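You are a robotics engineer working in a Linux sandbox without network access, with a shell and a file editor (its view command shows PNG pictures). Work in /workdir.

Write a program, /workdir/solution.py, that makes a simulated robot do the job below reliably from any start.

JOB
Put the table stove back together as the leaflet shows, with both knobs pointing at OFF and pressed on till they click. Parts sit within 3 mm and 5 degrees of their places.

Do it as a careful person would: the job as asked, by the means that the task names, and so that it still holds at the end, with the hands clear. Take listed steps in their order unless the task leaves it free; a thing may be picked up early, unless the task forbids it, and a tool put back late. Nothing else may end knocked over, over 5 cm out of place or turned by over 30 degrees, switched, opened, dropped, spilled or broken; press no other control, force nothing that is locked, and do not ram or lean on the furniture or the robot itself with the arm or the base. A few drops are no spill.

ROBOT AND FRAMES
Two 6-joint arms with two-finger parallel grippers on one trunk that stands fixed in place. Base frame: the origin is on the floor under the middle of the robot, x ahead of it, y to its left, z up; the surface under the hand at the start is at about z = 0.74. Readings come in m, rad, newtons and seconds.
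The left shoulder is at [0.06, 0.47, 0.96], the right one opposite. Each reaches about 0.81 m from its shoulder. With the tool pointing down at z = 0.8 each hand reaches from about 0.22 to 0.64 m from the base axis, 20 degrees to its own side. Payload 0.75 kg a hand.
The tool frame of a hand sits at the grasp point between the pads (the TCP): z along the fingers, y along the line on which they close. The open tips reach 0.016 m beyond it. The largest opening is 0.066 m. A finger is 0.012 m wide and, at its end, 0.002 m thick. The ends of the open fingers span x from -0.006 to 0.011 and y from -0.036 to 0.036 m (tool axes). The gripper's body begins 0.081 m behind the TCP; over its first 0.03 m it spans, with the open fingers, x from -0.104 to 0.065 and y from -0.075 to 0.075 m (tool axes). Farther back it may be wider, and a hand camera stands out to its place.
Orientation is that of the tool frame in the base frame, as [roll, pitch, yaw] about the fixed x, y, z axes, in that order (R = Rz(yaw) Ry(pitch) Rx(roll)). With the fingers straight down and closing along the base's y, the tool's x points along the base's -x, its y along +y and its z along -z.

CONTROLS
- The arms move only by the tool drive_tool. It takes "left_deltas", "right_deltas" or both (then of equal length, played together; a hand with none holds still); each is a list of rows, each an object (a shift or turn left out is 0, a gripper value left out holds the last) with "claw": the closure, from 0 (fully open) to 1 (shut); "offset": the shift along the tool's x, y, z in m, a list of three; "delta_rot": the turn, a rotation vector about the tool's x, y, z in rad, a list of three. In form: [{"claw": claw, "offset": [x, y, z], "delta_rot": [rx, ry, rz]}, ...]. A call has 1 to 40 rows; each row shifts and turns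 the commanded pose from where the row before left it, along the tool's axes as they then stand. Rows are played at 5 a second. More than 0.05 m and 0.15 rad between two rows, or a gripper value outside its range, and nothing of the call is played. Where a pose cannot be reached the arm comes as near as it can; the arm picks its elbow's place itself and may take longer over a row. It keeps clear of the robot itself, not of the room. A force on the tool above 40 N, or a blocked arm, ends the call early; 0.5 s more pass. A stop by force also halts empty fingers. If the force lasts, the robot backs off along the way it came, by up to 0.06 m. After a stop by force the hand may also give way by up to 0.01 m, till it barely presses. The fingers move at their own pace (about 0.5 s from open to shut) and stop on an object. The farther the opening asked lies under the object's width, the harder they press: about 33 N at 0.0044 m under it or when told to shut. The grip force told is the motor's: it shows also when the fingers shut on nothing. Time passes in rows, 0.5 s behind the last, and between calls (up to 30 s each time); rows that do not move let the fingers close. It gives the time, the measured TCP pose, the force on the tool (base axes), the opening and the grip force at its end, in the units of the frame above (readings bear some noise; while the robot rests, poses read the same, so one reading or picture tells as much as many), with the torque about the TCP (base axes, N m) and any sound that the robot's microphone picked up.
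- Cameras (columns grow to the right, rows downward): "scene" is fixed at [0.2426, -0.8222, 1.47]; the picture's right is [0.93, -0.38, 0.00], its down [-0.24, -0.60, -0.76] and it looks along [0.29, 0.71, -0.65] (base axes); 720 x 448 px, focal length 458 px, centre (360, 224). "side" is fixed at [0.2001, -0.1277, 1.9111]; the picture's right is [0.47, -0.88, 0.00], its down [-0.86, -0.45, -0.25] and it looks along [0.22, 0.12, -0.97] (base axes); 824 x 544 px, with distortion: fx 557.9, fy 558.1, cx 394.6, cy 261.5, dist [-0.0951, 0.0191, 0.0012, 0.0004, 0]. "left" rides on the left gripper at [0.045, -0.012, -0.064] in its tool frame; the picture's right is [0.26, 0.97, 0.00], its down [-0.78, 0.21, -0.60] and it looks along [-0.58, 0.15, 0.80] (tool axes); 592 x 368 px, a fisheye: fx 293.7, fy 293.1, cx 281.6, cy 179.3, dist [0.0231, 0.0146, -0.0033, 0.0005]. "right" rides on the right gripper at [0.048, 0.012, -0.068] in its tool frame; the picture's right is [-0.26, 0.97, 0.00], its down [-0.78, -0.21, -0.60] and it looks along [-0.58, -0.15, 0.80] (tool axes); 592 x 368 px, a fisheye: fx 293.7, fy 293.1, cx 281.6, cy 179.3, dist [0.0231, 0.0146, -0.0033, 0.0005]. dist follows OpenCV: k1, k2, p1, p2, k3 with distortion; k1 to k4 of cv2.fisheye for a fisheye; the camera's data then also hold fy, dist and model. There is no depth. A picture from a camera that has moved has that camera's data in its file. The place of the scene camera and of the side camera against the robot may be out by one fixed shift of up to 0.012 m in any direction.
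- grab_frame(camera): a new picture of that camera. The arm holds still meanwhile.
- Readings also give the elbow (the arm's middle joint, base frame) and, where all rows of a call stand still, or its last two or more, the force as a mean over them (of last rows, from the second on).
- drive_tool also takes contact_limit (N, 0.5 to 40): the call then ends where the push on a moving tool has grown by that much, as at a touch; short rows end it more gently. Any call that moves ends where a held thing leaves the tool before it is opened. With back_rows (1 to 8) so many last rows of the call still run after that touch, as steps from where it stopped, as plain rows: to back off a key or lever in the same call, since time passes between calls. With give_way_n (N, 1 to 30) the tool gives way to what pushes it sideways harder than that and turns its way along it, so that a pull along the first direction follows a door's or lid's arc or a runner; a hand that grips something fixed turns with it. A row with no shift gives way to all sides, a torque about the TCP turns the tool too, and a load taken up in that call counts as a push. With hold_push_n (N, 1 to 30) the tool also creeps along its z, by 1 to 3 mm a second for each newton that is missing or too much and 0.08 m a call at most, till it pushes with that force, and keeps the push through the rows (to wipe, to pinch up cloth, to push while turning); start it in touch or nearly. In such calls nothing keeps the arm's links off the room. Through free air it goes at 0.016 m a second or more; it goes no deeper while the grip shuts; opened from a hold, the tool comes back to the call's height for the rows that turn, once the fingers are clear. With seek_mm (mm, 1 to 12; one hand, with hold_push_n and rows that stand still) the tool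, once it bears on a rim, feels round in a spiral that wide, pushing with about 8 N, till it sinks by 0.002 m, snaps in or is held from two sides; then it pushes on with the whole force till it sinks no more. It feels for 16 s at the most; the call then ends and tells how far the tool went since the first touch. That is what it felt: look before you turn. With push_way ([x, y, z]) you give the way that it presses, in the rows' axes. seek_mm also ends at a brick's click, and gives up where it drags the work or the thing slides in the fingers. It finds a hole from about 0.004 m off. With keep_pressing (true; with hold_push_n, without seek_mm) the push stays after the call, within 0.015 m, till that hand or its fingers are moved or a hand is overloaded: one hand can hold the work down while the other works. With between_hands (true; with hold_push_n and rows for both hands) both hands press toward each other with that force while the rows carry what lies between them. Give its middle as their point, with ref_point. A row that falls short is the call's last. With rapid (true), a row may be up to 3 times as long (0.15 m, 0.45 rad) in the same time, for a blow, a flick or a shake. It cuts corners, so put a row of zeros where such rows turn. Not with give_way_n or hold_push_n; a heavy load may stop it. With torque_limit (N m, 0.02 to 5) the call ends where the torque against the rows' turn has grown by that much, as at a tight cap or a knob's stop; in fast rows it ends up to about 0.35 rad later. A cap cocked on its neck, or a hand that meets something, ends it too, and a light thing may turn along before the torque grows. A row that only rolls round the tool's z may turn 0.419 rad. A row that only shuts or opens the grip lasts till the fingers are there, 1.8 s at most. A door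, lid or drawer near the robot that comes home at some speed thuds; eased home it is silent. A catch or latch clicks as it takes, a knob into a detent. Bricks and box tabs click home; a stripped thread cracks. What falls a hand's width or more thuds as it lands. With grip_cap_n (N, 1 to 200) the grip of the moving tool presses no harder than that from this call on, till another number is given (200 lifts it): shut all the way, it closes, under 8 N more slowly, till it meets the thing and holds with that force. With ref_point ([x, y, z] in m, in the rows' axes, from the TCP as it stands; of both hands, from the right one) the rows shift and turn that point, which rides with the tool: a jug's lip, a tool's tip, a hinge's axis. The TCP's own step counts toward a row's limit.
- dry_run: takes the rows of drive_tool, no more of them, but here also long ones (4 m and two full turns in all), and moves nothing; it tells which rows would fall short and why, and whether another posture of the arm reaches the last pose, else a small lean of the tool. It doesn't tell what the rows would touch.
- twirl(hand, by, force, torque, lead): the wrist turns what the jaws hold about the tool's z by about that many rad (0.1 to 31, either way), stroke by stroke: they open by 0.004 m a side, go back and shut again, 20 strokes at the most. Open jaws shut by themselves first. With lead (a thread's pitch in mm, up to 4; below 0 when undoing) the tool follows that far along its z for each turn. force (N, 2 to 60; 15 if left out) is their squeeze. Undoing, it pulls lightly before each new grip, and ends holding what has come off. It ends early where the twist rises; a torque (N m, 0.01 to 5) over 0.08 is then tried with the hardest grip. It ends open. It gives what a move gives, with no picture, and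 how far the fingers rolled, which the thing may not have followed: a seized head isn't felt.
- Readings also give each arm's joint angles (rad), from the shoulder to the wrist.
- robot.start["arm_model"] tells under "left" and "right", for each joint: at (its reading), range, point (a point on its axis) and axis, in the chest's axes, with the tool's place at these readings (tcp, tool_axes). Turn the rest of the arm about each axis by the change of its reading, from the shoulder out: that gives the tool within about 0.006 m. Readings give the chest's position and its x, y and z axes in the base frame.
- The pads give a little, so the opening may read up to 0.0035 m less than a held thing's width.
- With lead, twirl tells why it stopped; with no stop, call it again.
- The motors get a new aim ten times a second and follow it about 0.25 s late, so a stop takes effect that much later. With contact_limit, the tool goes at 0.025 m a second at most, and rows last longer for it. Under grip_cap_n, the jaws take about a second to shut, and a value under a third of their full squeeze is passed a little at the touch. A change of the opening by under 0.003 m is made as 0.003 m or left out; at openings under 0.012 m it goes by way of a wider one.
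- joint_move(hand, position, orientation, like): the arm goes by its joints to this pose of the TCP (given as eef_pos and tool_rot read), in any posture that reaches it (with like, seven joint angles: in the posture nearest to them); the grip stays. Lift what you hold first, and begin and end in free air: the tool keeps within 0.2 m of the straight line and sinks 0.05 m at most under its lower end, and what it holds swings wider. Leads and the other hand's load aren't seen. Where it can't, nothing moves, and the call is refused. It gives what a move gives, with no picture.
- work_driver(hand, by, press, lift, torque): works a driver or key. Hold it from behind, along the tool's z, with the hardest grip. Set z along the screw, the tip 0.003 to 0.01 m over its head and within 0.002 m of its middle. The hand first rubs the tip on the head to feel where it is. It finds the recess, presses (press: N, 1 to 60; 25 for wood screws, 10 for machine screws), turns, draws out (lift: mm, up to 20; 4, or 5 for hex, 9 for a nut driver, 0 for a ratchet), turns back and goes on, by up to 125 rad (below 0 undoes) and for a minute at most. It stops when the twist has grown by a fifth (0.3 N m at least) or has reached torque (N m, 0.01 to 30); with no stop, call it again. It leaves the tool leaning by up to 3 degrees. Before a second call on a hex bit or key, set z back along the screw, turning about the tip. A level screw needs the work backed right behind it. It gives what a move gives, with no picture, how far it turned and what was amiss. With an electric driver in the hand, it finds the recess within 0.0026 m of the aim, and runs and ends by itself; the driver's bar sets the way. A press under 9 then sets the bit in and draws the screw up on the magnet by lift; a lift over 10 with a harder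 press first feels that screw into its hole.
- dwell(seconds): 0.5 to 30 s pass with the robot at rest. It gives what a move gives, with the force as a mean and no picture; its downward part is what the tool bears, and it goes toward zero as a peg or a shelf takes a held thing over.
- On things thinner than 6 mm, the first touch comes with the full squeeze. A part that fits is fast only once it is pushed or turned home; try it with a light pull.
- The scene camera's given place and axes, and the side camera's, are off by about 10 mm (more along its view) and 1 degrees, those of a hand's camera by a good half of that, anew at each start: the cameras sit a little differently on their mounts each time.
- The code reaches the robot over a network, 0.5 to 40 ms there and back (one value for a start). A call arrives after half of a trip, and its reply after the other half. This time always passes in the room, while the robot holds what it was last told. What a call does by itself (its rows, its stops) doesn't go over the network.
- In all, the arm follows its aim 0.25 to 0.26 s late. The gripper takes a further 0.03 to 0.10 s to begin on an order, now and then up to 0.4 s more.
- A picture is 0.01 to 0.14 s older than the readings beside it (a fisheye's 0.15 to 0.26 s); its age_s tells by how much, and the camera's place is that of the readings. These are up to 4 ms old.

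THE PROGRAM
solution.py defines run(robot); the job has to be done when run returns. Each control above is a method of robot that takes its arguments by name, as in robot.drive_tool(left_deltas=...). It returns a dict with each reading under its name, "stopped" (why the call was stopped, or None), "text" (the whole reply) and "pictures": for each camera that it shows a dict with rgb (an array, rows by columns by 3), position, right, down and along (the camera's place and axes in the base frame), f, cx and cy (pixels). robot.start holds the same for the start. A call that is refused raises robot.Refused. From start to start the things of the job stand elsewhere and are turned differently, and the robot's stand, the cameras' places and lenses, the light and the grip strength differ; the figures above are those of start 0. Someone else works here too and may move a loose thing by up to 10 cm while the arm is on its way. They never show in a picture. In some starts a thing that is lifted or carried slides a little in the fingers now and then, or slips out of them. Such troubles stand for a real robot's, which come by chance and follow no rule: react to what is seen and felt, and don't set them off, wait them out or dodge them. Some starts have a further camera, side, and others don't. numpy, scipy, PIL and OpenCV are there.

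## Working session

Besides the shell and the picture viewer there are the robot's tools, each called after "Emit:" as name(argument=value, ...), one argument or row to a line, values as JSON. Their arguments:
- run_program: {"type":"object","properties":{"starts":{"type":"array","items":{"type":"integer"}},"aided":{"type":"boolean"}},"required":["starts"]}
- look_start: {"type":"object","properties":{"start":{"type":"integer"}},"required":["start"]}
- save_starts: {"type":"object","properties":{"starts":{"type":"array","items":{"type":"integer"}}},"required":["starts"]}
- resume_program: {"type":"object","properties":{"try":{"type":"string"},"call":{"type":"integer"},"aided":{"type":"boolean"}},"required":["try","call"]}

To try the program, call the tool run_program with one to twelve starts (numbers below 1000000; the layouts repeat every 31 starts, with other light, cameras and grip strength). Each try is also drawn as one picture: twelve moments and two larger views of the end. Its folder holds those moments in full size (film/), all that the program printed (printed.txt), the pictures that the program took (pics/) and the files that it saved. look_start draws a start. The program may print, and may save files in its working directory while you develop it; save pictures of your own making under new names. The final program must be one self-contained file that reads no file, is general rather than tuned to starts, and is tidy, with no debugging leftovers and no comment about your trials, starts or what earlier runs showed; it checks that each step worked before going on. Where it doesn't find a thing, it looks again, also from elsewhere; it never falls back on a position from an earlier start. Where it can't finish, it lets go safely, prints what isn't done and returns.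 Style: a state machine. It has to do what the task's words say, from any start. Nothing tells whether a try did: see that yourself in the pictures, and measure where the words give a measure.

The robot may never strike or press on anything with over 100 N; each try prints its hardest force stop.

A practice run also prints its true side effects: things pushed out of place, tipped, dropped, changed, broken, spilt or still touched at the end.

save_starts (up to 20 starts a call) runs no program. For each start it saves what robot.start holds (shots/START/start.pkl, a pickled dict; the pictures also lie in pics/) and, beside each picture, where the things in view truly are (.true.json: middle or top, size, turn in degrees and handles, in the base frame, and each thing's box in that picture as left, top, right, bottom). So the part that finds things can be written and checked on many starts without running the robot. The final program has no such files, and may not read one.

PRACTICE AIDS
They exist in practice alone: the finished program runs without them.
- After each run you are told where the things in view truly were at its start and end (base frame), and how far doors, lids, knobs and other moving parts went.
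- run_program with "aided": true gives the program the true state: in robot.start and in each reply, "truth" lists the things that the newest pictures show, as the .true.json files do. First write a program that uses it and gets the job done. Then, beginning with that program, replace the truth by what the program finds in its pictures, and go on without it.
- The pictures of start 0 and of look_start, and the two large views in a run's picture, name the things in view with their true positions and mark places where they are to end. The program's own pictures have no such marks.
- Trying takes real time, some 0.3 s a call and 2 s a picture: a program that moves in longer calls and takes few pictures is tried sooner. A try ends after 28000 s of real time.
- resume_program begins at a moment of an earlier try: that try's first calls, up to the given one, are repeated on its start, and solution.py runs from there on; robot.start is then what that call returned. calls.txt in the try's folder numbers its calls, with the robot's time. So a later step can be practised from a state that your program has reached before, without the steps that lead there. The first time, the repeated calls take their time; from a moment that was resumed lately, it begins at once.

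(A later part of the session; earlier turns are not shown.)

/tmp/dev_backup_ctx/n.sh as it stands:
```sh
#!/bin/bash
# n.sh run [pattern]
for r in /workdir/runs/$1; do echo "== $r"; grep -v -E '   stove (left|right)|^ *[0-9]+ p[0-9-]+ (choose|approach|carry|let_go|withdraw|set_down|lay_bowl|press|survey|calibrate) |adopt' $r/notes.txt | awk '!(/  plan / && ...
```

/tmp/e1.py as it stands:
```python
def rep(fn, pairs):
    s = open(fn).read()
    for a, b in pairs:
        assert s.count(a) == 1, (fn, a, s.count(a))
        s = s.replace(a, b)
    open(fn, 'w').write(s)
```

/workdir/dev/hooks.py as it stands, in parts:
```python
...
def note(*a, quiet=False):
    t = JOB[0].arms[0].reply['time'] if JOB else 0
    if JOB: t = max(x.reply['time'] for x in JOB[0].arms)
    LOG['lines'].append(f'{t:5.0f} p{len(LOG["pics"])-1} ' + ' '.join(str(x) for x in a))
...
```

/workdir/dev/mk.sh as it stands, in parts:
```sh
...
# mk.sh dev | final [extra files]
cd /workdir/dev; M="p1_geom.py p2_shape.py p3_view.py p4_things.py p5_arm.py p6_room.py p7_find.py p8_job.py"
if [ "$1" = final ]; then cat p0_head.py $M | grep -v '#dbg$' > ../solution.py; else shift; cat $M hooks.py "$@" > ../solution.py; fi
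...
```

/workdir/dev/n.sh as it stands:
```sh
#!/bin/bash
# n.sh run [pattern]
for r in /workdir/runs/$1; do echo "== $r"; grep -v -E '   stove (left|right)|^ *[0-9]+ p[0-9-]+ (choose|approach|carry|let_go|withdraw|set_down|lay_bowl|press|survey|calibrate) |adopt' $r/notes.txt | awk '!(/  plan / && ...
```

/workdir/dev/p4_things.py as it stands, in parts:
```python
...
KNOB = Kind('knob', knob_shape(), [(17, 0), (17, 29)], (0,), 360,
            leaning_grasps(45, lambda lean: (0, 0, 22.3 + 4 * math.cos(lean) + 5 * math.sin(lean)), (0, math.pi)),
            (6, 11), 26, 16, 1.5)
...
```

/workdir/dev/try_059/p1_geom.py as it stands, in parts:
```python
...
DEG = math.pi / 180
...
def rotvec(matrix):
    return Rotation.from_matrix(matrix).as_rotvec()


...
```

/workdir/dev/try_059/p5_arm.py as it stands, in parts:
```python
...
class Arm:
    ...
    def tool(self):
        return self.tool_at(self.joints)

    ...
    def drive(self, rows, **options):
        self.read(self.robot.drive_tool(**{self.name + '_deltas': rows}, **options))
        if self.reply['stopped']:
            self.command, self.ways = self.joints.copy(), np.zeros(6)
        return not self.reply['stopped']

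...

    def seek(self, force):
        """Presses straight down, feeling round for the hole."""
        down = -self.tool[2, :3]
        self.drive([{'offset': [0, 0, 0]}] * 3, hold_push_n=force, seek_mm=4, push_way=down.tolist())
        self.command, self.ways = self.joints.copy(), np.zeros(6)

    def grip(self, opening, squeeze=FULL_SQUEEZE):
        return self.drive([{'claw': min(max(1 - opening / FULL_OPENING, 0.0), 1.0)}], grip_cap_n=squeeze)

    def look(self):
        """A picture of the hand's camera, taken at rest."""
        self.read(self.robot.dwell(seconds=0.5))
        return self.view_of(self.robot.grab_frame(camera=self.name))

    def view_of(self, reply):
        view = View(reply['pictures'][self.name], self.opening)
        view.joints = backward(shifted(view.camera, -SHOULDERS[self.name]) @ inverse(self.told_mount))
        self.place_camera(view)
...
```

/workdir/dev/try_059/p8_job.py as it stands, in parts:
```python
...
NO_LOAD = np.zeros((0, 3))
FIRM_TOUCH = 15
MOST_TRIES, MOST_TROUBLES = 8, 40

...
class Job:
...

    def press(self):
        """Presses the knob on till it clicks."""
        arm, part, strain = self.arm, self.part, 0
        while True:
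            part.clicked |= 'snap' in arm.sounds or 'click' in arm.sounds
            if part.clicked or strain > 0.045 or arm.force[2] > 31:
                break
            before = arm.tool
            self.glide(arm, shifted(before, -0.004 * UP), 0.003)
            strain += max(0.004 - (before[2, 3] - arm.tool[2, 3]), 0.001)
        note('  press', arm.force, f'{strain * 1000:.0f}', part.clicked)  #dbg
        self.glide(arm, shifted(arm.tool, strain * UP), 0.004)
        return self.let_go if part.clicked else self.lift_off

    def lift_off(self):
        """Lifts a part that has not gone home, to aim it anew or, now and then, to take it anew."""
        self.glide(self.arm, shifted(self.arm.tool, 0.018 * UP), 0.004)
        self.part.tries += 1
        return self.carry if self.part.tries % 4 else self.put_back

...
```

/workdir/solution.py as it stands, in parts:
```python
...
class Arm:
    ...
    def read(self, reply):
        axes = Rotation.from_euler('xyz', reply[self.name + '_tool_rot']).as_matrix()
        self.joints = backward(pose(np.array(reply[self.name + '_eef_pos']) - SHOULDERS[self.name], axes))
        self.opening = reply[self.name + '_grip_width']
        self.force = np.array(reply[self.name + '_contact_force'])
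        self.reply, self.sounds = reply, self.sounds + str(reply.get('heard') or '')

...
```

```bash
cd /workdir/dev; cat t_stiff2.py; ./n.sh '0[45]*' 'press' | grep -v '^==' | head -80
```

```text
exec(open('/workdir/dev/t_lib.py').read())
from scipy.optimize import least_squares
D=pickle.load(open('/tmp/press.pkl','rb')); print(len(D))
def jac(q):
    T=forward(q); return np.stack([np.concatenate([(forward(q+1e-5*e)-T)[:3,3],rotvec(forward(q+1e-5*e)[:3,:3]@T[:3,:3].T)]) for e in np.eye(6)],1)/1e-5
Js=[jac(d[0]) for d in D]
def pred(k,J): K=np.diag([k[0],k[0],k[1],k[2],k[2],k[2]]); Ji=np.linalg.inv(J); return (Ji.T@K@Ji)[:3,2]
def res(x):
    k=np.exp(np.r_[0,x]); return np.concatenate([(lambda f:f[:2]/f[2]-d[1][:2]/d[1][2])(pred(k,J)) for d,J in zip(D,Js)])
for x0 in ([0,-1],[-1,-2],[0,0]):
    r=least_squares(res,x0); print(np.exp(r.x)*100,r.fun.std(),np.std(np.concatenate([d[1][:2]/d[1][2] for d in D])))
k=np.exp(np.r_[0,r.x]); sc=np.array([d[1][2]/d[2]/pred(k,J)[2] for d,J in zip(D,Js)]); print('K2',np.percentile(sc,[10,50,90]))
np.set_printoptions(precision=2)
for d,J in sorted(zip(D,Js),key=lambda t:t[0][0][2])[::7]: f=pred(k,J); print(d[3],d[0],d[1],f/f[2]*d[1][2],'Jt',-J[2]*1.0)
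p214 press [6. -7.7 3.3] 0 True
p222 press [-3.3 -3.7 25.1] 22 True
p157 press [-2.9 -3.4 19.2] 23 True
p84 press [-14.7 13. 19.9] 15 True
p92 press [-3. -2.6 17.9] 18 True
p255 press [-2.5 -2.5 18.6] 18 True
p263 press [-7.2 -4. 26.4] 22 True
p96 press [-2.9 3.4 17.6] 10 True
p104 press [-4.1 4.8 23.2] 23 True
p149 press [-4.7 2.7 19.7] 21 True
p148 press [1.8 -2.8 16.] 18 True
p156 press [-4.6 -1.6 20.9] 22 True
p184 press [-1.9 5.9 -2.9] 0 True
p192 press [-0.2 0.1 21.4] 18 True
p77 press [-16.3 -14.1 18.2] 22 True
p81 press [-3.8 -2.9 17.3] 18 True
p59 press [-1.6 1. 17.7] 18 True
p69 press [-5.1 3.9 20.3] 18 True
p76 press [-2.1 -1.5 21.8] 23 True
p66 press [-0.3 -2. 16.6] 14 True
p70 press [-1.4 0.8 17.9] 15 True
p72 press [-17.4 14. 21.] 26 True
p76 press [-8. -7.2 21.7] 26 True
p60 press [-3. 3.5 24.3] 19 True
p64 press [-0.1 1.7 18.9] 18 True
p64 press [-4.5 2. 19.9] 19 True
p68 press [1.8 1.8 33.5] 24 False
p63 press [-4.1 2.7 16.9] 18 True
p67 press [-4.9 -3.2 18.2] 18 True
p73 press [-4.4 -3.4 21.4] 26 True
p77 press [-4.1 -1.8 20.8] 15 True
p64 press [-6. 5.6 26.8] 26 True
p68 press [-1.8 -1.2 21.3] 22 True
p60 press [-6.4 4.2 22.4] 25 True
p64 press [-7. -5.2 21.1] 18 True
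p60 press [-7.5 6.2 22.6] 25 True
p64 press [-12.5 -12.3 19.7] 20 True
p61 press [-5.8 5.4 22.9] 22 True
p65 press [-6.6 -4.8 26.1] 27 True
p58 press [-4.1 3.9 25.8] 30 True
p62 press [-13.7 -13.2 26.7] 26 True
p61 press [-9.4 13.7 25.3] 23 True
p65 press [-3. -3.3 24.6] 22 True
p61 press [-4.6 5.1 23.3] 18 True
p65 press [-11.6 -16. 19.9] 21 True
p69 press [-1.8 2.7 24.4] 23 True
p73 press [-5.6 -5.8 24.1] 22 True
p60 press [-4.4 3.9 23.2] 22 True
p64 press [-4.4 -4.6 23.5] 22 True
p65 press [-5.6 5.6 24.6] 22 True
p69 press [-4.2 -2. 24.3] 25 True
p69 press [-3.4 2.4 19.6] 22 True
p73 press [-4.4 -5.3 20.7] 22 True
p70 press [-5.9 3.2 20.5] 19 True
p74 press [-5.4 -5. 28.2] 26 True
p67 press [-5.7 7.4 24.4] 19 True
p71 press [-3.4 -3.9 20.5] 22 True
p80 press [-4.1 3.1 21.8] 15 True
p84 press [-4.9 4.5 22.8] 17 True
p60 press [-16.1 16.9 23.7] 26 True
p64 press [-7.9 -9.4 23.2] 26 True
p66 press [-2.9 4.7 20.3] 18 True
p70 press [-5.2 -3.4 24.3] 22 Truegrep: /workdir/runs/045_start136/notes.txt: No such file or directory
grep: /workdir/runs/045_start137/notes.txt: No such file or directory
grep: /workdir/runs/045_start138/notes.txt: No such file or directory
grep: /workdir/runs/045_start139/notes.txt: No such file or directory
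grep: /workdir/runs/045_start140/notes.txt: No such file or directory
grep: /workdir/runs/045_start141/notes.txt: No such file or directory
grep: /workdir/runs/045_start142/notes.txt: No such file or directory
grep: /workdir/runs/045_start143/notes.txt: No such file or directory
grep: /workdir/runs/045_start144/notes.txt: No such file or directory
grep: /workdir/runs/045_start145/notes.txt: No such file or directory
grep: /workdir/runs/045_start146/notes.txt: No such file or directory
grep: /workdir/runs/045_start147/notes.txt: No such file or directory
grep: /workdir/runs/050_start140/notes.txt: No such file or directory
grep: /workdir/runs/051_start148/notes.txt: No such file or directory
grep: /workdir/runs/051_start149/notes.txt: No such file or directory
grep: /workdir/runs/051_start150/notes.txt: No such file or directory
grep: /workdir/runs/051_start151/notes.txt: No such file or directory
grep: /workdir/runs/051_start152/notes.txt: No such file or directory
grep: /workdir/runs/051_start153/notes.txt: No such file or directory
grep: /workdir/runs/051_start154/notes.txt: No such file or directory
grep: /workdir/runs/051_start155/notes.txt: No such file or directory
grep: /workdir/runs/051_start156/notes.txt: No such file or directory
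grep: /workdir/runs/051_start157/notes.txt: No such file or directory
grep: /workdir/runs/051_start158/notes.txt: No such file or directory
grep: /workdir/runs/051_start159/notes.txt: No such file or directory
grep: /workdir/runs/052_start149/notes.txt: No such file or directory
grep: /workdir/runs/053_start149/notes.txt: No such file or directory
grep: /workdir/runs/055_start140/notes.txt: No such file or directory
grep: /workdir/runs/056_start140/notes.txt: No such file or directory
grep: /workdir/runs/057_start140/notes.txt: No such file or directory
grep: /workdir/runs/058_start149/notes.txt: No such file or directory
grep: /workdir/runs/059_start160/notes.txt: No such file or directory
grep: /workdir/runs/059_start161/notes.txt: No such file or directory
grep: /workdir/runs/059_start162/notes.txt: No such file or directory
grep: /workdir/runs/059_start163/notes.txt: No such file or directory
grep: /workdir/runs/059_start164/notes.txt: No such file or directory
grep: /workdir/runs/059_start165/notes.txt: No such file or directory
grep: /workdir/runs/059_start166/notes.txt: No such file or directory
grep: /workdir/runs/059_start167/notes.txt: No such file or directory
grep: /workdir/runs/059_start168/notes.txt: No such file or directory
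grep: /workdir/runs/059_start169/notes.txt: No such file or directory
grep: /workdir/runs/059_start170/notes.txt: No such file or directory
grep: /workdir/runs/059_start171/notes.txt: No such file or directory
```

```bash
cd /workdir; awk '$2>920 && $2<960' runs/063_start188/calls.txt; cat dev/y1.py 2>/dev/null | head -40; cat dev/p0_head.py
```

```text
595 920.3 s drive_tool
596 921.7 s drive_tool
597 922.6 s drive_tool
598 923.8 s drive_tool
599 924.9 s dwell
600 924.9 s grab_frame
601 926.5 s drive_tool
602 927.6 s drive_tool
603 928.8 s drive_tool
604 929.9 s drive_tool
605 931.0 s drive_tool
606 932.2 s drive_tool
607 933.5 s drive_tool
608 934.8 s drive_tool
609 936.2 s drive_tool
610 937.5 s drive_tool
611 942.0 s drive_tool
612 943.2 s drive_tool
613 944.5 s drive_tool
614 945.6 s drive_tool
615 946.8 s drive_tool
616 947.9 s drive_tool
617 949.0 s drive_tool
618 950.1 s drive_tool
619 952.3 s drive_tool
620 953.2 s drive_tool
621 954.9 s drive_tool
622 956.7 s drive_tool
623 957.6 s drive_tool
624 958.6 s dwell
625 958.6 s grab_frame
626 959.7 s drive_tool
import cv2, numpy as np
from scipy.spatial.transform import Rotation
H, NAME, MODE, FIRST = 'right', 'large burner', 'cap', True
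def run(robot):
    s = robot.start
    if H + '_tool_rot' not in s: s = robot.dwell(seconds=0.5)
    def show(tag, r):
        p = robot.grab_frame(camera='scene')
        print(tag, r['time'], r['stopped'], r[H + '_eef_pos'], r[H + '_grip_width'], r[H + '_gripper_force'], [(t['centre'], t['tilt']) for t in p.get('truth', []) if t['name'] == NAME])
    R = Rotation.from_euler('xyz', s[H + '_tool_rot']).as_matrix()
    def go(v, n, **o): return robot.drive_tool(**{H + '_deltas': [{'offset': (R.T @ np.array(v) / n).tolist()}] * n + [{'offset': [0, 0, 0]}]}, **o)
    show('start', s)
    if MODE == 'cap': show('soft', robot.drive_tool(**{H + '_deltas': [{'claw': 1}] * 2}, grip_cap_n=12))
    if MODE == 'gap': show('soft', robot.drive_tool(**{H + '_deltas': [{'claw': 1 - (s[H + '_grip_width'] - 0.0006) / 0.066}] * 2}))
    for v, n in [([0, 0, .012], 5), ([0, 0, .035], 5)][:2 * FIRST] + [([0, 0, .06], 5), ([0.1, 0, 0], 8), ([0.1, 0, 0], 8)]:
        r = go(v, n); show('moved', r)
        if r['stopped']: break
    for k in range(2): show('later', robot.dwell(seconds=0.7))
"""Puts the table stove together: drip bowls, burners, caps, pan supports, and last the knobs, pointing at OFF.

The hands' cameras find everything, by fitting the known outlines of stove and parts to the edges in their
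pictures. The stove also serves to calibrate both arms. Each part is looked at before it is taken, in the
fingers, and in its seat; a step that did not work is done again. The states are the methods of Job:

    calibrate > survey > choose > (find >) approach > take > carry > lay_bowl or set_down (> press)
    > let_go > withdraw (> check_bowl > push_bowl) > choose > ... > inspect > finish

A part that does not go home leads to lift_off, a wedged bowl to slide_bowl, a stove that may have moved to
check_stove, and a hindered move or a lost grip to recover, put_back and let_down. A burner or cap that lies on
its side or upside down is, where need be, first turned upright on a free spot of the stove, by the same states.
"""
```

```bash
cd /workdir
cat > dev/y2.py <<'E'
import numpy as np
from scipy.spatial.transform import Rotation
np.set_printoptions(suppress=True, precision=1)
H, OPT = 'right', dict(give_way_n=4)
def run(robot):
    s = robot.dwell(seconds=0.5)
    p0 = np.array(s[H + '_eef_pos']); R0 = Rotation.from_euler('xyz', s[H + '_tool_rot'])
    def show(tag, r):
        R = Rotation.from_euler('xyz', r[H + '_tool_rot'])
        print(tag, r['time'], (np.array(r[H + '_eef_pos']) - p0) * 1000, np.degrees((R * R0.inv()).as_rotvec()), 'F', r[H + '_contact_force'], r.get('heard'), r['stopped'])
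    def truth():
        p = robot.grab_frame(camera='scene')
        print([(t['name'], t['centre'], t['yaw']) for t in p.get('truth', []) if t['name'] in ('stove knob', 'table stove')])
    show('start', s); truth(); print(s[H + '_joint angles'])
    for push in (10, 14, 18, 22, 26):
        down = -Rotation.from_euler('xyz', s[H + '_tool_rot']).as_matrix()[2]
        s = robot.drive_tool(**{H + '_deltas': [{'offset': [0, 0, 0]}] * 8}, hold_push_n=push, push_way=down.tolist(), **OPT)
        show(push, s)
        if s.get('heard'): break
    print(s['text'])
    show('later', robot.dwell(seconds=0.7)); truth()
E
cp dev/y2.py solution.py
```

```text
(no output)
```

Emit:
resume_program(
  try="063_start188",
  call=611,
  aided=true,
)

```text
start 188: the program ran to its end; ended at 955 s after 9 calls; force stops 0; side effects: stove knob small is still touched; picture: runs/064_start188/film.png
truly, at the start (base frame, m): table stove middle [0.61, -0.05, 0.782], turned -90.0 degrees; drip bowl middle [0.479, 0.446, 0.757], turned -162.0 degrees; pan support middle [0.753, 0.387, 0.765], turned 125.0 degrees; small burner middle [0.407, 0.186, 0.76], turned 140.0 degrees; small burner cap middle [0.366, 0.051, 0.751], turned -133.0 degrees; drip bowl middle [0.46, -0.415, 0.757], turned -90.0 degrees; pan support middle [0.648, -0.415, 0.767], turned -45.0 degrees; large burner middle [0.403, -0.298, 0.766], turned -151.0 degrees; large burner cap middle [0.415, -0.14, 0.755], turned -90.0 degrees; stove knob middle [0.415, -0.019, 0.762], turned -125.0 degrees; stove knob middle [0.415, -0.081, 0.762], turned -55.0 degrees; narrow white board middle [0.415, -0.05, 0.744], turned -90.0 degrees; long white board middle [0.599, 0.339, 0.744], turned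 -99.0 degrees
truly, at the end (base frame, m): table stove middle [0.61, -0.05, 0.782], turned -90.0 degrees; drip bowl middle [0.636, 0.072, 0.8], turned 56.0 degrees; pan support middle [0.636, 0.073, 0.827], turned 45.0 degrees; small burner middle [0.636, 0.072, 0.805], turned -44.0 degrees; small burner cap middle [0.636, 0.072, 0.826], turned 3.0 degrees; drip bowl middle [0.636, -0.172, 0.8], turned 170.0 degrees; pan support middle [0.637, -0.172, 0.827], turned -45.0 degrees; large burner middle [0.636, -0.172, 0.805], turned -15.0 degrees; large burner cap middle [0.635, -0.173, 0.826], turned 1.0 degrees; stove knob middle [0.514, -0.017, 0.824], turned -90.0 degrees; stove knob middle [0.415, -0.081, 0.762], turned -55.0 degrees; narrow white board middle [0.415, -0.05, 0.744], turned -90.0 degrees; white cake box right front ear middle [0.461, 0.6, 0.741], turned to -0.0 degrees (shut 90.0, open 0.0); stove leaflet middle [0.888, -0.041, 0.873], turned -89.0 degrees; long white board middle [0.599, 0.339, 0.744], turned -99.0 degrees; white cake box inner wall middle [0.408, 0.71, 0.741], turned to -0.0 degrees (shut 90.0, open 0.0)
truly, parts that move: white cake box right side turns from 90 (shut) to 0 (open) degrees: -0 at the start, -0 to -0 on the way, -0 at the end; white cake box right back ear turns from 90 (shut) to 0 (open) degrees: 0 at the start, 0 to 0 on the way, 0 at the end; white cake box right front ear turns from 90 (shut) to 0 (open) degrees: -0 at the start, -0 to -0 on the way, -0 at the end; white cake box inner wall turns from 90 (shut) to 0 (open) degrees: -0 at the start, -0 to -0 on the way, -0 at the end; white cake box wall top turns from 90 (shut) to 0 (open) degrees: -0 at the start, -0 to -0 on the way, -0 at the end; white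 cake box front wall turns from 90 (shut) to 0 (open) degrees: -0 at the start, -0 to -0 on the way, -0 at the end; white cake box right lid wing turns from 90 (shut) to 0 (open) degrees: 0 at the start, 0 to 0 on the way, 0 at the end
start 943.0 [0. 0. 0.] [0. 0. 0.] F [2.6, 3.3, 1.3] None None
[('table stove', [0.61, -0.05, 0.782], -90.0), ('stove knob', [0.514, -0.017, 0.825], -90.0), ('stove knob', [0.415, -0.081, 0.762], -55.0)]
[0.911, 0.96, 0.0, 0.803, -0.438, 1.079, 1.115]
10 945.2 [ 0.8  0.8 -0.4] [ 0.3 -0.7 -0.2] F [-3.1, -2.8, 12.5] None None
14 947.4 [ 0.8  0.7 -0.5] [ 0.4 -0.9 -0.1] F [-0.7, 1.7, 15.0] None None
18 949.5 [ 0.8  0.8 -0.7] [ 0.6 -1.4 -0.1] F [-11.4, -10.7, 19.4] None None
22 951.6 [ 0.9  0.9 -0.9] [ 0.8 -1.7 -0.1] F [-6.5, -5.0, 23.7] None None
26 953.7 [ 0.9  0.6 -2.1] [ 0.8 -1.8 -0.2] F [-9.2, -6.0, 27.8] snap None
time: 953.7
left_eef_pos: [0.2939, 0.47, 1.0277]
left_tool_rot: [3.137, -0.051, -3.098]
left_contact_force: [-0.4, 0.3, -0.9]
left_mean force: [-0.34, 0.07, -0.03]
left_moment: [0.01, -0.01, -0.01]
left_grip_width: 0.0655
left_gripper_force: 0.0
left_joint angles: [0.003, -0.374, 0.0, 2.058, -0.003, 1.508, 0.047]
left_elbow: [0.0061, 0.4699, 1.261]
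right_eef_pos: [0.5104, -0.0124, 0.8494]
right_tool_rot: [3.075, 0.537, 3.063]
right_contact_force: [-9.2, -6.0, 27.8]
right_mean force: [-9.0, -5.92, 26.6]
right_moment: [-0.74, 0.62, -0.11]
right_grip_width: 0.0079
right_gripper_force: 32.1
right_joint angles: [0.916, 0.946, 0.0, 0.848, -0.475, 1.03, 1.157]
right_elbow: [0.229, -0.249, 1.087]
right joints allow a turn about the tool's z of: [1.745, -4.189]
chest position: [-0.0008, -0.0003, 0.9601]
chest axes: [[1.0, 0.0, 0.0009], [0.0, 1.0, 0.0004], [-0.0009, -0.0004, 1.0]]
heard: snap
later 955.0 [ 0.8  0.6 -2.1] [ 0.8 -1.8 -0.2] F [-8.3, -6.3, 28.6] None None
[('table stove', [0.61, -0.05, 0.782], -90.0), ('stove knob', [0.514, -0.017, 0.824], -90.0), ('stove knob', [0.415, -0.081, 0.762], -55.0)]
```

```bash
cd /workdir; sed -i "s/give_way_n=4/give_way_n=1.5/; s/    print(s\['text'\])//; s/(10, 14, 18, 22, 26)/(12, 16, 19, 22, 25, 28)/" dev/y2.py; cp dev/y2.py solution.py
```

```text
(no output)
```

Emit:
resume_program(
  try="063_start188",
  call=611,
  aided=true,
)

```text
start 188: the program ran to its end; ended at 953 s after 8 calls; force stops 0; side effects: stove knob small is still touched; picture: runs/065_start188/film.png
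truly, at the start (base frame, m): table stove middle [0.61, -0.05, 0.782], turned -90.0 degrees; drip bowl middle [0.479, 0.446, 0.757], turned -162.0 degrees; pan support middle [0.753, 0.387, 0.765], turned 125.0 degrees; small burner middle [0.407, 0.186, 0.76], turned 140.0 degrees; small burner cap middle [0.366, 0.051, 0.751], turned -133.0 degrees; drip bowl middle [0.46, -0.415, 0.757], turned -90.0 degrees; pan support middle [0.648, -0.415, 0.767], turned -45.0 degrees; large burner middle [0.403, -0.298, 0.766], turned -151.0 degrees; large burner cap middle [0.415, -0.14, 0.755], turned -90.0 degrees; stove knob middle [0.415, -0.019, 0.762], turned -125.0 degrees; stove knob middle [0.415, -0.081, 0.762], turned -55.0 degrees; narrow white board middle [0.415, -0.05, 0.744], turned -90.0 degrees; long white board middle [0.599, 0.339, 0.744], turned -99.0 degrees
truly, at the end (base frame, m): table stove middle [0.61, -0.05, 0.782], turned -90.0 degrees; drip bowl middle [0.636, 0.072, 0.8], turned 56.0 degrees; pan support middle [0.636, 0.073, 0.827], turned 45.0 degrees; small burner middle [0.636, 0.072, 0.805], turned -44.0 degrees; small burner cap middle [0.636, 0.072, 0.826], turned 3.0 degrees; drip bowl middle [0.636, -0.172, 0.8], turned 170.0 degrees; pan support middle [0.637, -0.172, 0.827], turned -45.0 degrees; large burner middle [0.636, -0.172, 0.805], turned -15.0 degrees; large burner cap middle [0.635, -0.173, 0.826], turned 1.0 degrees; stove knob middle [0.514, -0.017, 0.824], turned -90.0 degrees; stove knob middle [0.415, -0.081, 0.762], turned -55.0 degrees; narrow white board middle [0.415, -0.05, 0.744], turned -90.0 degrees; white cake box right front ear middle [0.461, 0.6, 0.741], turned to -0.0 degrees (shut 90.0, open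 0.0); stove leaflet middle [0.888, -0.041, 0.873], turned -89.0 degrees; long white board middle [0.599, 0.339, 0.744], turned -99.0 degrees; white cake box inner wall middle [0.408, 0.71, 0.741], turned to -0.0 degrees (shut 90.0, open 0.0)
truly, parts that move: white cake box right front ear turns from 90 (shut) to 0 (open) degrees: -0 at the start, -0 to -0 on the way, -0 at the end; white cake box inner wall turns from 90 (shut) to 0 (open) degrees: -0 at the start, -0 to -0 on the way, -0 at the end
start 943.0 [0. 0. 0.] [0. 0. 0.] F [2.6, 3.3, 1.3] None None
[('table stove', [0.61, -0.05, 0.782], -90.0), ('stove knob', [0.514, -0.017, 0.825], -90.0), ('stove knob', [0.415, -0.081, 0.762], -55.0)]
[0.911, 0.96, 0.0, 0.803, -0.438, 1.079, 1.115]
12 945.2 [ 0.9  0.8 -0.5] [ 0.3 -0.7 -0.3] F [-0.9, 0.2, 13.7] None None
16 947.3 [ 1.   0.8 -0.6] [ 0.2 -0.8 -0.2] F [-3.8, -1.3, 17.2] None None
19 949.5 [ 0.5  0.5 -0.7] [ 1.  -1.6  0.1] F [-2.3, 0.8, 18.9] None None
22 951.6 [ 0.4  0.4 -1.8] [ 1.1 -1.8  0.1] F [-6.5, -5.9, 23.2] snap None
later 952.8 [ 0.4  0.4 -1.8] [ 1.1 -1.8  0.1] F [-7.2, -5.2, 22.9] None None
[('table stove', [0.61, -0.05, 0.782], -90.0), ('stove knob', [0.514, -0.017, 0.824], -90.0), ('stove knob', [0.415, -0.081, 0.762], -55.0)]
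```

```bash
cd /workdir; cat >> dev/y2.py <<'E'
    for k in range(2):
        down = -Rotation.from_euler('xyz', s[H + '_tool_rot']).as_matrix()[2]
        s = robot.drive_tool(**{H + '_deltas': [{'offset': [0, 0, 0]}] * 8}, hold_push_n=1, push_way=down.tolist(), **OPT)
        show('relief', s)
    show('open', robot.drive_tool(**{H + '_deltas': [{'claw': 0.6}]}))
    R = Rotation.from_euler('xyz', s[H + '_tool_rot']).as_matrix()
    show('up 30', robot.drive_tool(**{H + '_deltas': [{'offset': (R.T @ np.array([0, 0, 0.005])).tolist()}] * 6 + [{'offset': [0, 0, 0]}]}))
    truth()
E
cp dev/y2.py solution.py
```

```text
(no output)
```

Emit:
resume_program(
  try="063_start188",
  call=611,
  aided=true,
)

```text
start 188: the program ran to its end; ended at 960 s after 13 calls; force stops 0; side effects: none; picture: runs/066_start188/film.png
truly, at the start (base frame, m): table stove middle [0.61, -0.05, 0.782], turned -90.0 degrees; drip bowl middle [0.479, 0.446, 0.757], turned -162.0 degrees; pan support middle [0.753, 0.387, 0.765], turned 125.0 degrees; small burner middle [0.407, 0.186, 0.76], turned 140.0 degrees; small burner cap middle [0.366, 0.051, 0.751], turned -133.0 degrees; drip bowl middle [0.46, -0.415, 0.757], turned -90.0 degrees; pan support middle [0.648, -0.415, 0.767], turned -45.0 degrees; large burner middle [0.403, -0.298, 0.766], turned -151.0 degrees; large burner cap middle [0.415, -0.14, 0.755], turned -90.0 degrees; stove knob middle [0.415, -0.019, 0.762], turned -125.0 degrees; stove knob middle [0.415, -0.081, 0.762], turned -55.0 degrees; narrow white board middle [0.415, -0.05, 0.744], turned -90.0 degrees; long white board middle [0.599, 0.339, 0.744], turned -99.0 degrees
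truly, at the end (base frame, m): table stove middle [0.61, -0.05, 0.782], turned -90.0 degrees; drip bowl middle [0.636, 0.072, 0.8], turned 56.0 degrees; pan support middle [0.636, 0.073, 0.827], turned 45.0 degrees; small burner middle [0.636, 0.072, 0.805], turned -44.0 degrees; small burner cap middle [0.636, 0.072, 0.826], turned 3.0 degrees; drip bowl middle [0.636, -0.172, 0.8], turned 170.0 degrees; pan support middle [0.637, -0.172, 0.827], turned -45.0 degrees; large burner middle [0.636, -0.172, 0.805], turned -15.0 degrees; large burner cap middle [0.635, -0.173, 0.826], turned 1.0 degrees; stove knob middle [0.514, -0.017, 0.824], turned -90.0 degrees; stove knob middle [0.415, -0.081, 0.762], turned -55.0 degrees; narrow white board middle [0.415, -0.05, 0.744], turned -90.0 degrees; white cake box right front ear middle [0.461, 0.6, 0.741], turned to -0.0 degrees (shut 90.0, open 0.0); stove leaflet middle [0.888, -0.041, 0.873], turned -89.0 degrees; long white board middle [0.599, 0.339, 0.744], turned -99.0 degrees; white cake box inner wall middle [0.408, 0.71, 0.741], turned to -0.0 degrees (shut 90.0, open 0.0)
truly, parts that move: white cake box right front ear turns from 90 (shut) to 0 (open) degrees: -0 at the start, -0 to -0 on the way, -0 at the end; white cake box inner wall turns from 90 (shut) to 0 (open) degrees: -0 at the start, -0 to -0 on the way, -0 at the end
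start 943.0 [0. 0. 0.] [0. 0. 0.] F [2.6, 3.3, 1.3] None None
[('table stove', [0.61, -0.05, 0.782], -90.0), ('stove knob', [0.514, -0.017, 0.825], -90.0), ('stove knob', [0.415, -0.081, 0.762], -55.0)]
[0.911, 0.96, 0.0, 0.803, -0.438, 1.079, 1.115]
12 945.2 [ 0.9  0.8 -0.5] [ 0.3 -0.7 -0.3] F [-0.9, 0.2, 13.7] None None
16 947.3 [ 1.   0.8 -0.6] [ 0.2 -0.8 -0.2] F [-3.8, -1.3, 17.2] None None
19 949.5 [ 0.5  0.5 -0.7] [ 1.  -1.6  0.1] F [-2.3, 0.8, 18.9] None None
22 951.6 [ 0.4  0.4 -1.8] [ 1.1 -1.8  0.1] F [-6.5, -5.9, 23.2] snap None
later 952.8 [ 0.4  0.4 -1.8] [ 1.1 -1.8  0.1] F [-7.2, -5.2, 22.9] None None
[('table stove', [0.61, -0.05, 0.782], -90.0), ('stove knob', [0.514, -0.017, 0.824], -90.0), ('stove knob', [0.415, -0.081, 0.762], -55.0)]
relief 955.0 [-0.2  0.  -1.5] [ 1.6 -2.8  0.2] F [8.4, 10.3, 5.1] None None
relief 957.1 [-0.3  0.  -1.4] [ 1.5 -2.7  0.3] F [7.6, 8.9, 4.2] None None
open 958.0 [-1.4  2.1 -0.8] [ 2.1 -3.1  0.6] F [9.4, 11.5, 5.9] None None
up 30 960.0 [-7.2 -5.2  1.9] [-0.1 -0.9 -0.1] F [0.7, 1.5, -4.5] None None
[('table stove', [0.61, -0.05, 0.782], -90.0), ('stove knob', [0.514, -0.017, 0.824], -90.0), ('stove knob', [0.415, -0.081, 0.762], -55.0)]
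```

```bash
cd /workdir; python - <<'E'
s=open('dev/y2.py').read()
a=s.index("    for push in")
s=s[:a]+'''    for push in (16, 22, 28):
        down = -Rotation.from_euler('xyz', s[H + '_tool_rot']).as_matrix()[2]
        s = robot.drive_tool(**{H + '_deltas': [{'offset': [0, 0, 0]}] * 3}, hold_push_n=push, seek_mm=1, push_way=down.tolist(), **OPT)
        show(push, s)
        if s.get('heard'): break
    show('later', robot.dwell(seconds=0.7)); truth()
    show('open', robot.drive_tool(**{H + '_deltas': [{'claw': 0.6}]}))
    R = Rotation.from_euler('xyz', s[H + '_tool_rot']).as_matrix()
    show('up 30', robot.drive_tool(**{H + '_deltas': [{'offset': (R.T @ np.array([0, 0, 0.005])).tolist()}] * 6 + [{'offset': [0, 0, 0]}]}))
    truth()
'''
open('dev/y3.py','w').write(s)
E
cp dev/y3.py solution.py
```

```text
(no output)
```

Emit:
resume_program(
  try="063_start188",
  call=611,
  aided=true,
)

```text
start 188: the program ran to its end; ended at 999 s after 10 calls; force stops 0; side effects: none; picture: runs/067_start188/film.png
truly, at the start (base frame, m): table stove middle [0.61, -0.05, 0.782], turned -90.0 degrees; drip bowl middle [0.479, 0.446, 0.757], turned -162.0 degrees; pan support middle [0.753, 0.387, 0.765], turned 125.0 degrees; small burner middle [0.407, 0.186, 0.76], turned 140.0 degrees; small burner cap middle [0.366, 0.051, 0.751], turned -133.0 degrees; drip bowl middle [0.46, -0.415, 0.757], turned -90.0 degrees; pan support middle [0.648, -0.415, 0.767], turned -45.0 degrees; large burner middle [0.403, -0.298, 0.766], turned -151.0 degrees; large burner cap middle [0.415, -0.14, 0.755], turned -90.0 degrees; stove knob middle [0.415, -0.019, 0.762], turned -125.0 degrees; stove knob middle [0.415, -0.081, 0.762], turned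 -55.0 degrees; narrow white board middle [0.415, -0.05, 0.744], turned -90.0 degrees; long white board middle [0.599, 0.339, 0.744], turned -99.0 degrees
truly, at the end (base frame, m): table stove middle [0.61, -0.05, 0.782], turned -90.0 degrees; drip bowl middle [0.636, 0.072, 0.8], turned 56.0 degrees; pan support middle [0.636, 0.073, 0.827], turned 45.0 degrees; small burner middle [0.636, 0.072, 0.805], turned -44.0 degrees; small burner cap middle [0.636, 0.072, 0.826], turned 3.0 degrees; drip bowl middle [0.636, -0.172, 0.8], turned 170.0 degrees; pan support middle [0.637, -0.172, 0.827], turned -45.0 degrees; large burner middle [0.636, -0.172, 0.805], turned -15.0 degrees; large burner cap middle [0.635, -0.173, 0.826], turned 1.0 degrees; stove knob middle [0.514, -0.017, 0.825], turned -88.0 degrees; stove knob middle [0.415, -0.081, 0.762], turned -55.0 degrees; narrow white board middle [0.415, -0.05, 0.744], turned -90.0 degrees; white cake box right front ear middle [0.461, 0.6, 0.741], turned to -0.0 degrees (shut 90.0, open 0.0); stove leaflet middle [0.888, -0.041, 0.873], turned -89.0 degrees; long white board middle [0.599, 0.339, 0.744], turned -99.0 degrees; white cake box inner wall middle [0.408, 0.71, 0.741], turned to -0.0 degrees (shut 90.0, open 0.0)
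truly, parts that move: white cake box right front ear turns from 90 (shut) to 0 (open) degrees: -0 at the start, -0 to -0 on the way, -0 at the end; white cake box inner wall turns from 90 (shut) to 0 (open) degrees: -0 at the start, -0 to -0 on the way, -0 at the end
start 943.0 [0. 0. 0.] [0. 0. 0.] F [2.6, 3.3, 1.3] None None
[('table stove', [0.61, -0.05, 0.782], -90.0), ('stove knob', [0.514, -0.017, 0.825], -90.0), ('stove knob', [0.415, -0.081, 0.762], -55.0)]
[0.911, 0.96, 0.0, 0.803, -0.438, 1.079, 1.115]
16 960.6 [ 0.2  0.5 -0.4] [ 0.9 -1.5 -0.2] F [4.9, 6.1, 10.7] None None
22 977.4 [ 0.   0.5 -0.4] [ 0.8 -1.8 -0. ] F [4.5, 4.9, 9.3] None None
28 994.1 [-0.1  0.3 -0.2] [ 1.3 -1.6 -0.9] F [-5.7, -9.1, 8.5] None None
later 995.3 [-0.2  0.3 -0.2] [ 1.3 -1.6 -1. ] F [-5.4, -9.3, 7.8] None None
[('table stove', [0.61, -0.05, 0.782], -90.0), ('stove knob', [0.514, -0.016, 0.825], -91.0), ('stove knob', [0.415, -0.081, 0.762], -55.0)]
open 997.1 [-0.6  0.8  0.3] [ 1.1 -1.8 -0.8] F [-3.2, -4.5, 0.5] None None
up 30 999.0 [-7.9 -2.1  0.8] [-0.5  0.6 -0.6] F [-3.2, -4.6, -3.3] None None
[('table stove', [0.61, -0.05, 0.782], -90.0), ('stove knob', [0.514, -0.017, 0.825], -88.0), ('stove knob', [0.415, -0.081, 0.762], -55.0)]
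```

```bash
cd /workdir; python - <<'E'
s=open('dev/y2.py').read()
a=s.index("    for push in")
s=s[:a]+'''    def up(d, n):
        R = Rotation.from_euler('xyz', s[H + '_tool_rot']).as_matrix()
        for k in range(n):
            r = robot.drive_tool(**{H + '_deltas': [{'offset': (R.T @ np.array([0, 0, d / 2])).tolist()}] * 2 + [{'offset': [0, 0, 0]}]})
            show(f'up {d}', r); print('    ', r[H + '_joint angles'])
    show('open', robot.drive_tool(**{H + '_deltas': [{'claw': 0.6}]}))
    up(0.008, 7)
'''
open('dev/y4.py','w').write(s)
E
cp dev/y4.py solution.py
```

```text
(no output)
```

Emit:
resume_program(
  try="063_start188",
  call=611,
  aided=true,
)

```text
start 188: the program ran to its end; ended at 952 s after 10 calls; force stops 0; side effects: none; picture: runs/068_start188/film.png
truly, at the start (base frame, m): table stove middle [0.61, -0.05, 0.782], turned -90.0 degrees; drip bowl middle [0.479, 0.446, 0.757], turned -162.0 degrees; pan support middle [0.753, 0.387, 0.765], turned 125.0 degrees; small burner middle [0.407, 0.186, 0.76], turned 140.0 degrees; small burner cap middle [0.366, 0.051, 0.751], turned -133.0 degrees; drip bowl middle [0.46, -0.415, 0.757], turned -90.0 degrees; pan support middle [0.648, -0.415, 0.767], turned -45.0 degrees; large burner middle [0.403, -0.298, 0.766], turned -151.0 degrees; large burner cap middle [0.415, -0.14, 0.755], turned -90.0 degrees; stove knob middle [0.415, -0.019, 0.762], turned -125.0 degrees; stove knob middle [0.415, -0.081, 0.762], turned -55.0 degrees; narrow white board middle [0.415, -0.05, 0.744], turned -90.0 degrees; long white board middle [0.599, 0.339, 0.744], turned -99.0 degrees
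truly, at the end (base frame, m): table stove middle [0.61, -0.05, 0.782], turned -90.0 degrees; drip bowl middle [0.636, 0.072, 0.8], turned 56.0 degrees; pan support middle [0.636, 0.073, 0.827], turned 45.0 degrees; small burner middle [0.636, 0.072, 0.805], turned -44.0 degrees; small burner cap middle [0.636, 0.072, 0.826], turned 3.0 degrees; drip bowl middle [0.636, -0.172, 0.8], turned 170.0 degrees; pan support middle [0.637, -0.172, 0.827], turned -45.0 degrees; large burner middle [0.636, -0.172, 0.805], turned -15.0 degrees; large burner cap middle [0.635, -0.173, 0.826], turned 1.0 degrees; stove knob middle [0.514, -0.017, 0.825], turned -88.0 degrees; stove knob middle [0.415, -0.081, 0.762], turned -55.0 degrees; narrow white board middle [0.415, -0.05, 0.744], turned -90.0 degrees; white cake box right front ear middle [0.461, 0.6, 0.741], turned to -0.0 degrees (shut 90.0, open 0.0); stove leaflet middle [0.888, -0.041, 0.873], turned -89.0 degrees; white cake box inner wall middle [0.408, 0.71, 0.741], turned to -0.0 degrees (shut 90.0, open 0.0); long white board middle [0.599, 0.339, 0.744], turned -99.0 degrees
truly, parts that move: white cake box right front ear turns from 90 (shut) to 0 (open) degrees: -0 at the start, -0 to -0 on the way, -0 at the end; white cake box inner wall turns from 90 (shut) to 0 (open) degrees: -0 at the start, -0 to -0 on the way, -0 at the end
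start 943.0 [0. 0. 0.] [0. 0. 0.] F [2.6, 3.3, 1.3] None None
[('table stove', [0.61, -0.05, 0.782], -90.0), ('stove knob', [0.514, -0.017, 0.825], -90.0), ('stove knob', [0.415, -0.081, 0.762], -55.0)]
[0.911, 0.96, 0.0, 0.803, -0.438, 1.079, 1.115]
open 944.0 [-0.8  0.1  1.2] [ 0.1  0.3 -0.3] F [-8.8, -12.5, -0.5] None None
up 0.008 945.1 [-1.4 -0.6  3.8] [-0.3  0.6 -0.2] F [-6.0, -7.8, -2.6] None None
     [0.911, 0.96, 0.0, 0.787, -0.428, 1.103, 1.105]
up 0.008 946.5 [-0.9 -0.3  9.8] [-0.4  0.6 -0. ] F [1.6, 2.1, -1.4] None None
     [0.909, 0.958, 0.0, 0.768, -0.422, 1.124, 1.091]
up 0.008 947.6 [-0.8 -1.4 12. ] [-0.7  0.6 -0.2] F [6.7, 7.6, -2.8] None None
     [0.909, 0.955, 0.0, 0.768, -0.426, 1.131, 1.091]
up 0.008 948.7 [-1.3 -2.4 16.7] [-0.8  0.7 -0.4] F [0.3, 2.4, -4.4] None None
     [0.909, 0.951, 0.0, 0.759, -0.422, 1.148, 1.087]
up 0.008 949.9 [-1.1 -1.9 24.8] [-0.8  0.7 -0.5] F [3.7, 6.2, -3.5] None None
     [0.909, 0.948, 0.0, 0.738, -0.419, 1.171, 1.077]
up 0.008 951.0 [-1.3 -2.2 31.8] [-0.9  0.9 -0.5] F [1.5, 2.0, -4.8] None None
     [0.909, 0.941, 0.0, 0.726, -0.415, 1.187, 1.066]
up 0.008 952.1 [-1.6 -2.9 40.5] [-0.8  0.7 -0.4] F [1.6, 1.8, -4.4] None None
     [0.909, 0.93, 0.0, 0.721, -0.412, 1.203, 1.059]
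```

```bash
cd /workdir; python - <<'E'
s=open('dev/y2.py').read()
a=s.index("    show('later'")
s=s[:a]+'''    def up(d, n):
        R = Rotation.from_euler('xyz', s[H + '_tool_rot']).as_matrix()
        for k in range(n):
            r = robot.drive_tool(**{H + '_deltas': [{'offset': (R.T @ np.array([0, 0, d / 2])).tolist()}] * 2 + [{'offset': [0, 0, 0]}]})
            show(f'up {d}', r); print('    ', r[H + '_joint angles'])
    R = Rotation.from_euler('xyz', s[H + '_tool_rot']).as_matrix()
    show('ease', robot.drive_tool(**{H + '_deltas': [{'offset': (R.T @ np.array([0, 0, 0.004])).tolist()}] * 8}, contact_limit=3))
    truth()
    show('open', robot.drive_tool(**{H + '_deltas': [{'claw': 0.6}]}))
    up(0.008, 6); truth()
'''
open('dev/y5.py','w').write(s)
E
cp dev/y5.py solution.py
```

```text
(no output)
```

Emit:
resume_program(
  try="063_start188",
  call=611,
  aided=true,
)

```text
start 188: the program ran to its end; ended at 960 s after 16 calls; force stops 0; side effects: none; picture: runs/069_start188/film.png
truly, at the start (base frame, m): table stove middle [0.61, -0.05, 0.782], turned -90.0 degrees; drip bowl middle [0.479, 0.446, 0.757], turned -162.0 degrees; pan support middle [0.753, 0.387, 0.765], turned 125.0 degrees; small burner middle [0.407, 0.186, 0.76], turned 140.0 degrees; small burner cap middle [0.366, 0.051, 0.751], turned -133.0 degrees; drip bowl middle [0.46, -0.415, 0.757], turned -90.0 degrees; pan support middle [0.648, -0.415, 0.767], turned -45.0 degrees; large burner middle [0.403, -0.298, 0.766], turned -151.0 degrees; large burner cap middle [0.415, -0.14, 0.755], turned -90.0 degrees; stove knob middle [0.415, -0.019, 0.762], turned -125.0 degrees; stove knob middle [0.415, -0.081, 0.762], turned -55.0 degrees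; narrow white board middle [0.415, -0.05, 0.744], turned -90.0 degrees; long white board middle [0.599, 0.339, 0.744], turned -99.0 degrees
truly, at the end (base frame, m): table stove middle [0.61, -0.05, 0.782], turned -90.0 degrees; drip bowl middle [0.636, 0.072, 0.8], turned 56.0 degrees; pan support middle [0.636, 0.073, 0.827], turned 45.0 degrees; small burner middle [0.636, 0.072, 0.805], turned -44.0 degrees; small burner cap middle [0.636, 0.072, 0.826], turned 3.0 degrees; drip bowl middle [0.636, -0.172, 0.8], turned 170.0 degrees; pan support middle [0.637, -0.172, 0.827], turned -45.0 degrees; large burner middle [0.636, -0.172, 0.805], turned -15.0 degrees; large burner cap middle [0.635, -0.173, 0.826], turned 1.0 degrees; stove knob middle [0.514, -0.017, 0.824], turned -90.0 degrees; stove knob middle [0.415, -0.081, 0.762], turned -55.0 degrees; narrow white board middle [0.415, -0.05, 0.744], turned -90.0 degrees; white cake box right front ear middle [0.461, 0.6, 0.741], turned to -0.0 degrees (shut 90.0, open 0.0); stove leaflet middle [0.888, -0.041, 0.873], turned -89.0 degrees; white cake box inner wall middle [0.408, 0.71, 0.741], turned to -0.0 degrees (shut 90.0, open 0.0); long white board middle [0.599, 0.339, 0.744], turned -99.0 degrees
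truly, parts that move: white cake box right front ear turns from 90 (shut) to 0 (open) degrees: -0 at the start, -0 to -0 on the way, -0 at the end; white cake box inner wall turns from 90 (shut) to 0 (open) degrees: -0 at the start, -0 to -0 on the way, -0 at the end
start 943.0 [0. 0. 0.] [0. 0. 0.] F [2.6, 3.3, 1.3] None None
[('table stove', [0.61, -0.05, 0.782], -90.0), ('stove knob', [0.514, -0.017, 0.825], -90.0), ('stove knob', [0.415, -0.081, 0.762], -55.0)]
[0.911, 0.96, 0.0, 0.803, -0.438, 1.079, 1.115]
12 945.2 [ 0.9  0.8 -0.5] [ 0.3 -0.7 -0.3] F [-0.9, 0.2, 13.7] None None
16 947.3 [ 1.   0.8 -0.6] [ 0.2 -0.8 -0.2] F [-3.8, -1.3, 17.2] None None
19 949.5 [ 0.5  0.5 -0.7] [ 1.  -1.6  0.1] F [-2.3, 0.8, 18.9] None None
22 951.6 [ 0.4  0.4 -1.8] [ 1.1 -1.8  0.1] F [-6.5, -5.9, 23.2] snap None
ease 952.9 [ 0.1  0.  -1.4] [ 0.9 -1.7  0.1] F [-5.0, -6.3, -0.4] None stopped in row 4 (right hand): the force on the tool changed by as much as was asked; the commanded pose now lies on the row's line, as far along as the tool got
[('table stove', [0.61, -0.05, 0.782], -90.0), ('stove knob', [0.514, -0.017, 0.824], -90.0), ('stove knob', [0.415, -0.081, 0.762], -55.0)]
open 953.7 [ 0.7  1.7 -0.4] [ 1.3 -2.   0.3] F [5.2, 6.8, 2.3] None None
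up 0.008 954.8 [-0.6 -0.6  0.3] [ 0.8 -1.6 -0.2] F [-5.1, -6.7, -2.4] None None
     [0.915, 0.935, 0.0, 0.859, -0.468, 1.031, 1.154]
up 0.008 956.0 [-1.6 -2.1  0.3] [ 0.2 -1.1 -0.3] F [2.2, 2.3, -5.4] None None
     [0.915, 0.935, 0.0, 0.855, -0.464, 1.045, 1.147]
up 0.008 957.1 [-0.8 -1.5  9.2] [ 0.4 -1.2 -0.3] F [3.6, 3.6, -4.6] None None
     [0.915, 0.927, 0.0, 0.843, -0.461, 1.059, 1.138]
up 0.008 958.2 [-1.5 -2.3 14.7] [ 0.1 -1.2 -0.3] F [0.3, -0.2, -5.9] None None
     [0.915, 0.922, 0.0, 0.836, -0.456, 1.079, 1.127]
up 0.008 959.3 [-0.7 -0.8 24.9] [ 0.4 -1.3 -0.3] F [3.5, 4.4, -4.5] None None
     [0.915, 0.916, 0.0, 0.808, -0.449, 1.101, 1.115]
up 0.008 960.5 [-1.6 -1.9 29.7] [ 0.2 -1.  -0.2] F [0.3, 0.0, -5.5] None None
     [0.915, 0.908, 0.0, 0.808, -0.445, 1.114, 1.108]
[('table stove', [0.61, -0.05, 0.782], -90.0), ('stove knob', [0.514, -0.017, 0.824], -90.0), ('stove knob', [0.415, -0.081, 0.762], -55.0)]
```

```bash
cd /workdir/dev; cat /tmp/e1.py; python - <<'E'
exec(open('/tmp/e1.py').read())
rep('p5_arm.py', [('''    def seek(self, force):
        """Presses straight down, feeling round for the hole."""
        down = -self.tool[2, :3]
        self.drive([{'offset': [0, 0, 0]}] * 3, hold_push_n=force, seek_mm=4, push_way=down.tolist())
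        self.command, self.ways = self.joints.copy(), np.zeros(6)
''', '''    def seek(self, force):
        """Presses straight down, feeling round for the hole."""
        down = -self.tool[2, :3]
        self.drive([{'offset': [0, 0, 0]}] * 3, hold_push_n=force, seek_mm=4, push_way=down.tolist())
        self.command, self.ways = self.joints.copy(), np.zeros(6)

    def bear_down(self, force):
        """Presses straight down, giving way to the sides. Tells whether the arm went unhindered."""
        down = -self.tool[2, :3]
        return self.drive([{'offset': [0, 0, 0]}] * 8, hold_push_n=force, give_way_n=1.5, push_way=down.tolist())

    def ease_off(self):
        """Takes a downward push off the tool, leaving the tool where it is."""
        up = self.tool[2, :3]
        self.drive([{'offset': (0.004 * up).tolist()}] * 8, contact_limit=3)
        self.command, self.ways = self.joints.copy(), np.zeros(6)
''')])
s=open('p8_job.py').read()
a=s.index('    def press(self):'); b=s.index('    def lift_off(self):')
s=s[:a]+'''    def press(self):
        """Presses the knob on, harder and harder till it clicks."""
        arm, part = self.arm, self.part
        before = arm.tool  #dbg
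        for force in KNOB_PUSHES:
            unhindered = arm.bear_down(force)
            part.clicked |= 'snap' in arm.sounds or 'click' in arm.sounds
            if part.clicked or not unhindered:
                break
        note('  press', force, arm.force, part.clicked, (arm.tool - before)[:3, 3] * 1000, rotvec(arm.tool[:3, :3] @ before[:3, :3].T) / DEG, f'elbow {arm.joints[2]:.2f}')  #dbg
        if unhindered:
            arm.ease_off()
        note('  eased', arm.force, (arm.tool - before)[:3, 3] * 1000)  #dbg
        return self.let_go if part.clicked else self.lift_off

'''+s[b:]
s=s.replace("FIRM_TOUCH = 15\n","FIRM_TOUCH, KNOB_PUSHES = 15, (13, 16, 19, 22, 25, 28)\n")
open('p8_job.py','w').write(s)
E
cat > x11.py <<'E'

def choose(self):
    self.part = next((p for p in self.room.parts if p.kind is KNOB and not p.seated), None)
    if self.part is None: return None
    self.part.tries += 1
    if self.part.tries > 5: return None
    return self.find if self.part.place is None else self.approach
Job.choose = choose
E
./mk.sh dev x11.py; grep -n "centred" p6_room.py | head
```

```text
def rep(fn, pairs):
    s = open(fn).read()
    for a, b in pairs:
        assert s.count(a) == 1, (fn, a, s.count(a))
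        s = s.replace(a, b)
    open(fn, 'w').write(s)
```

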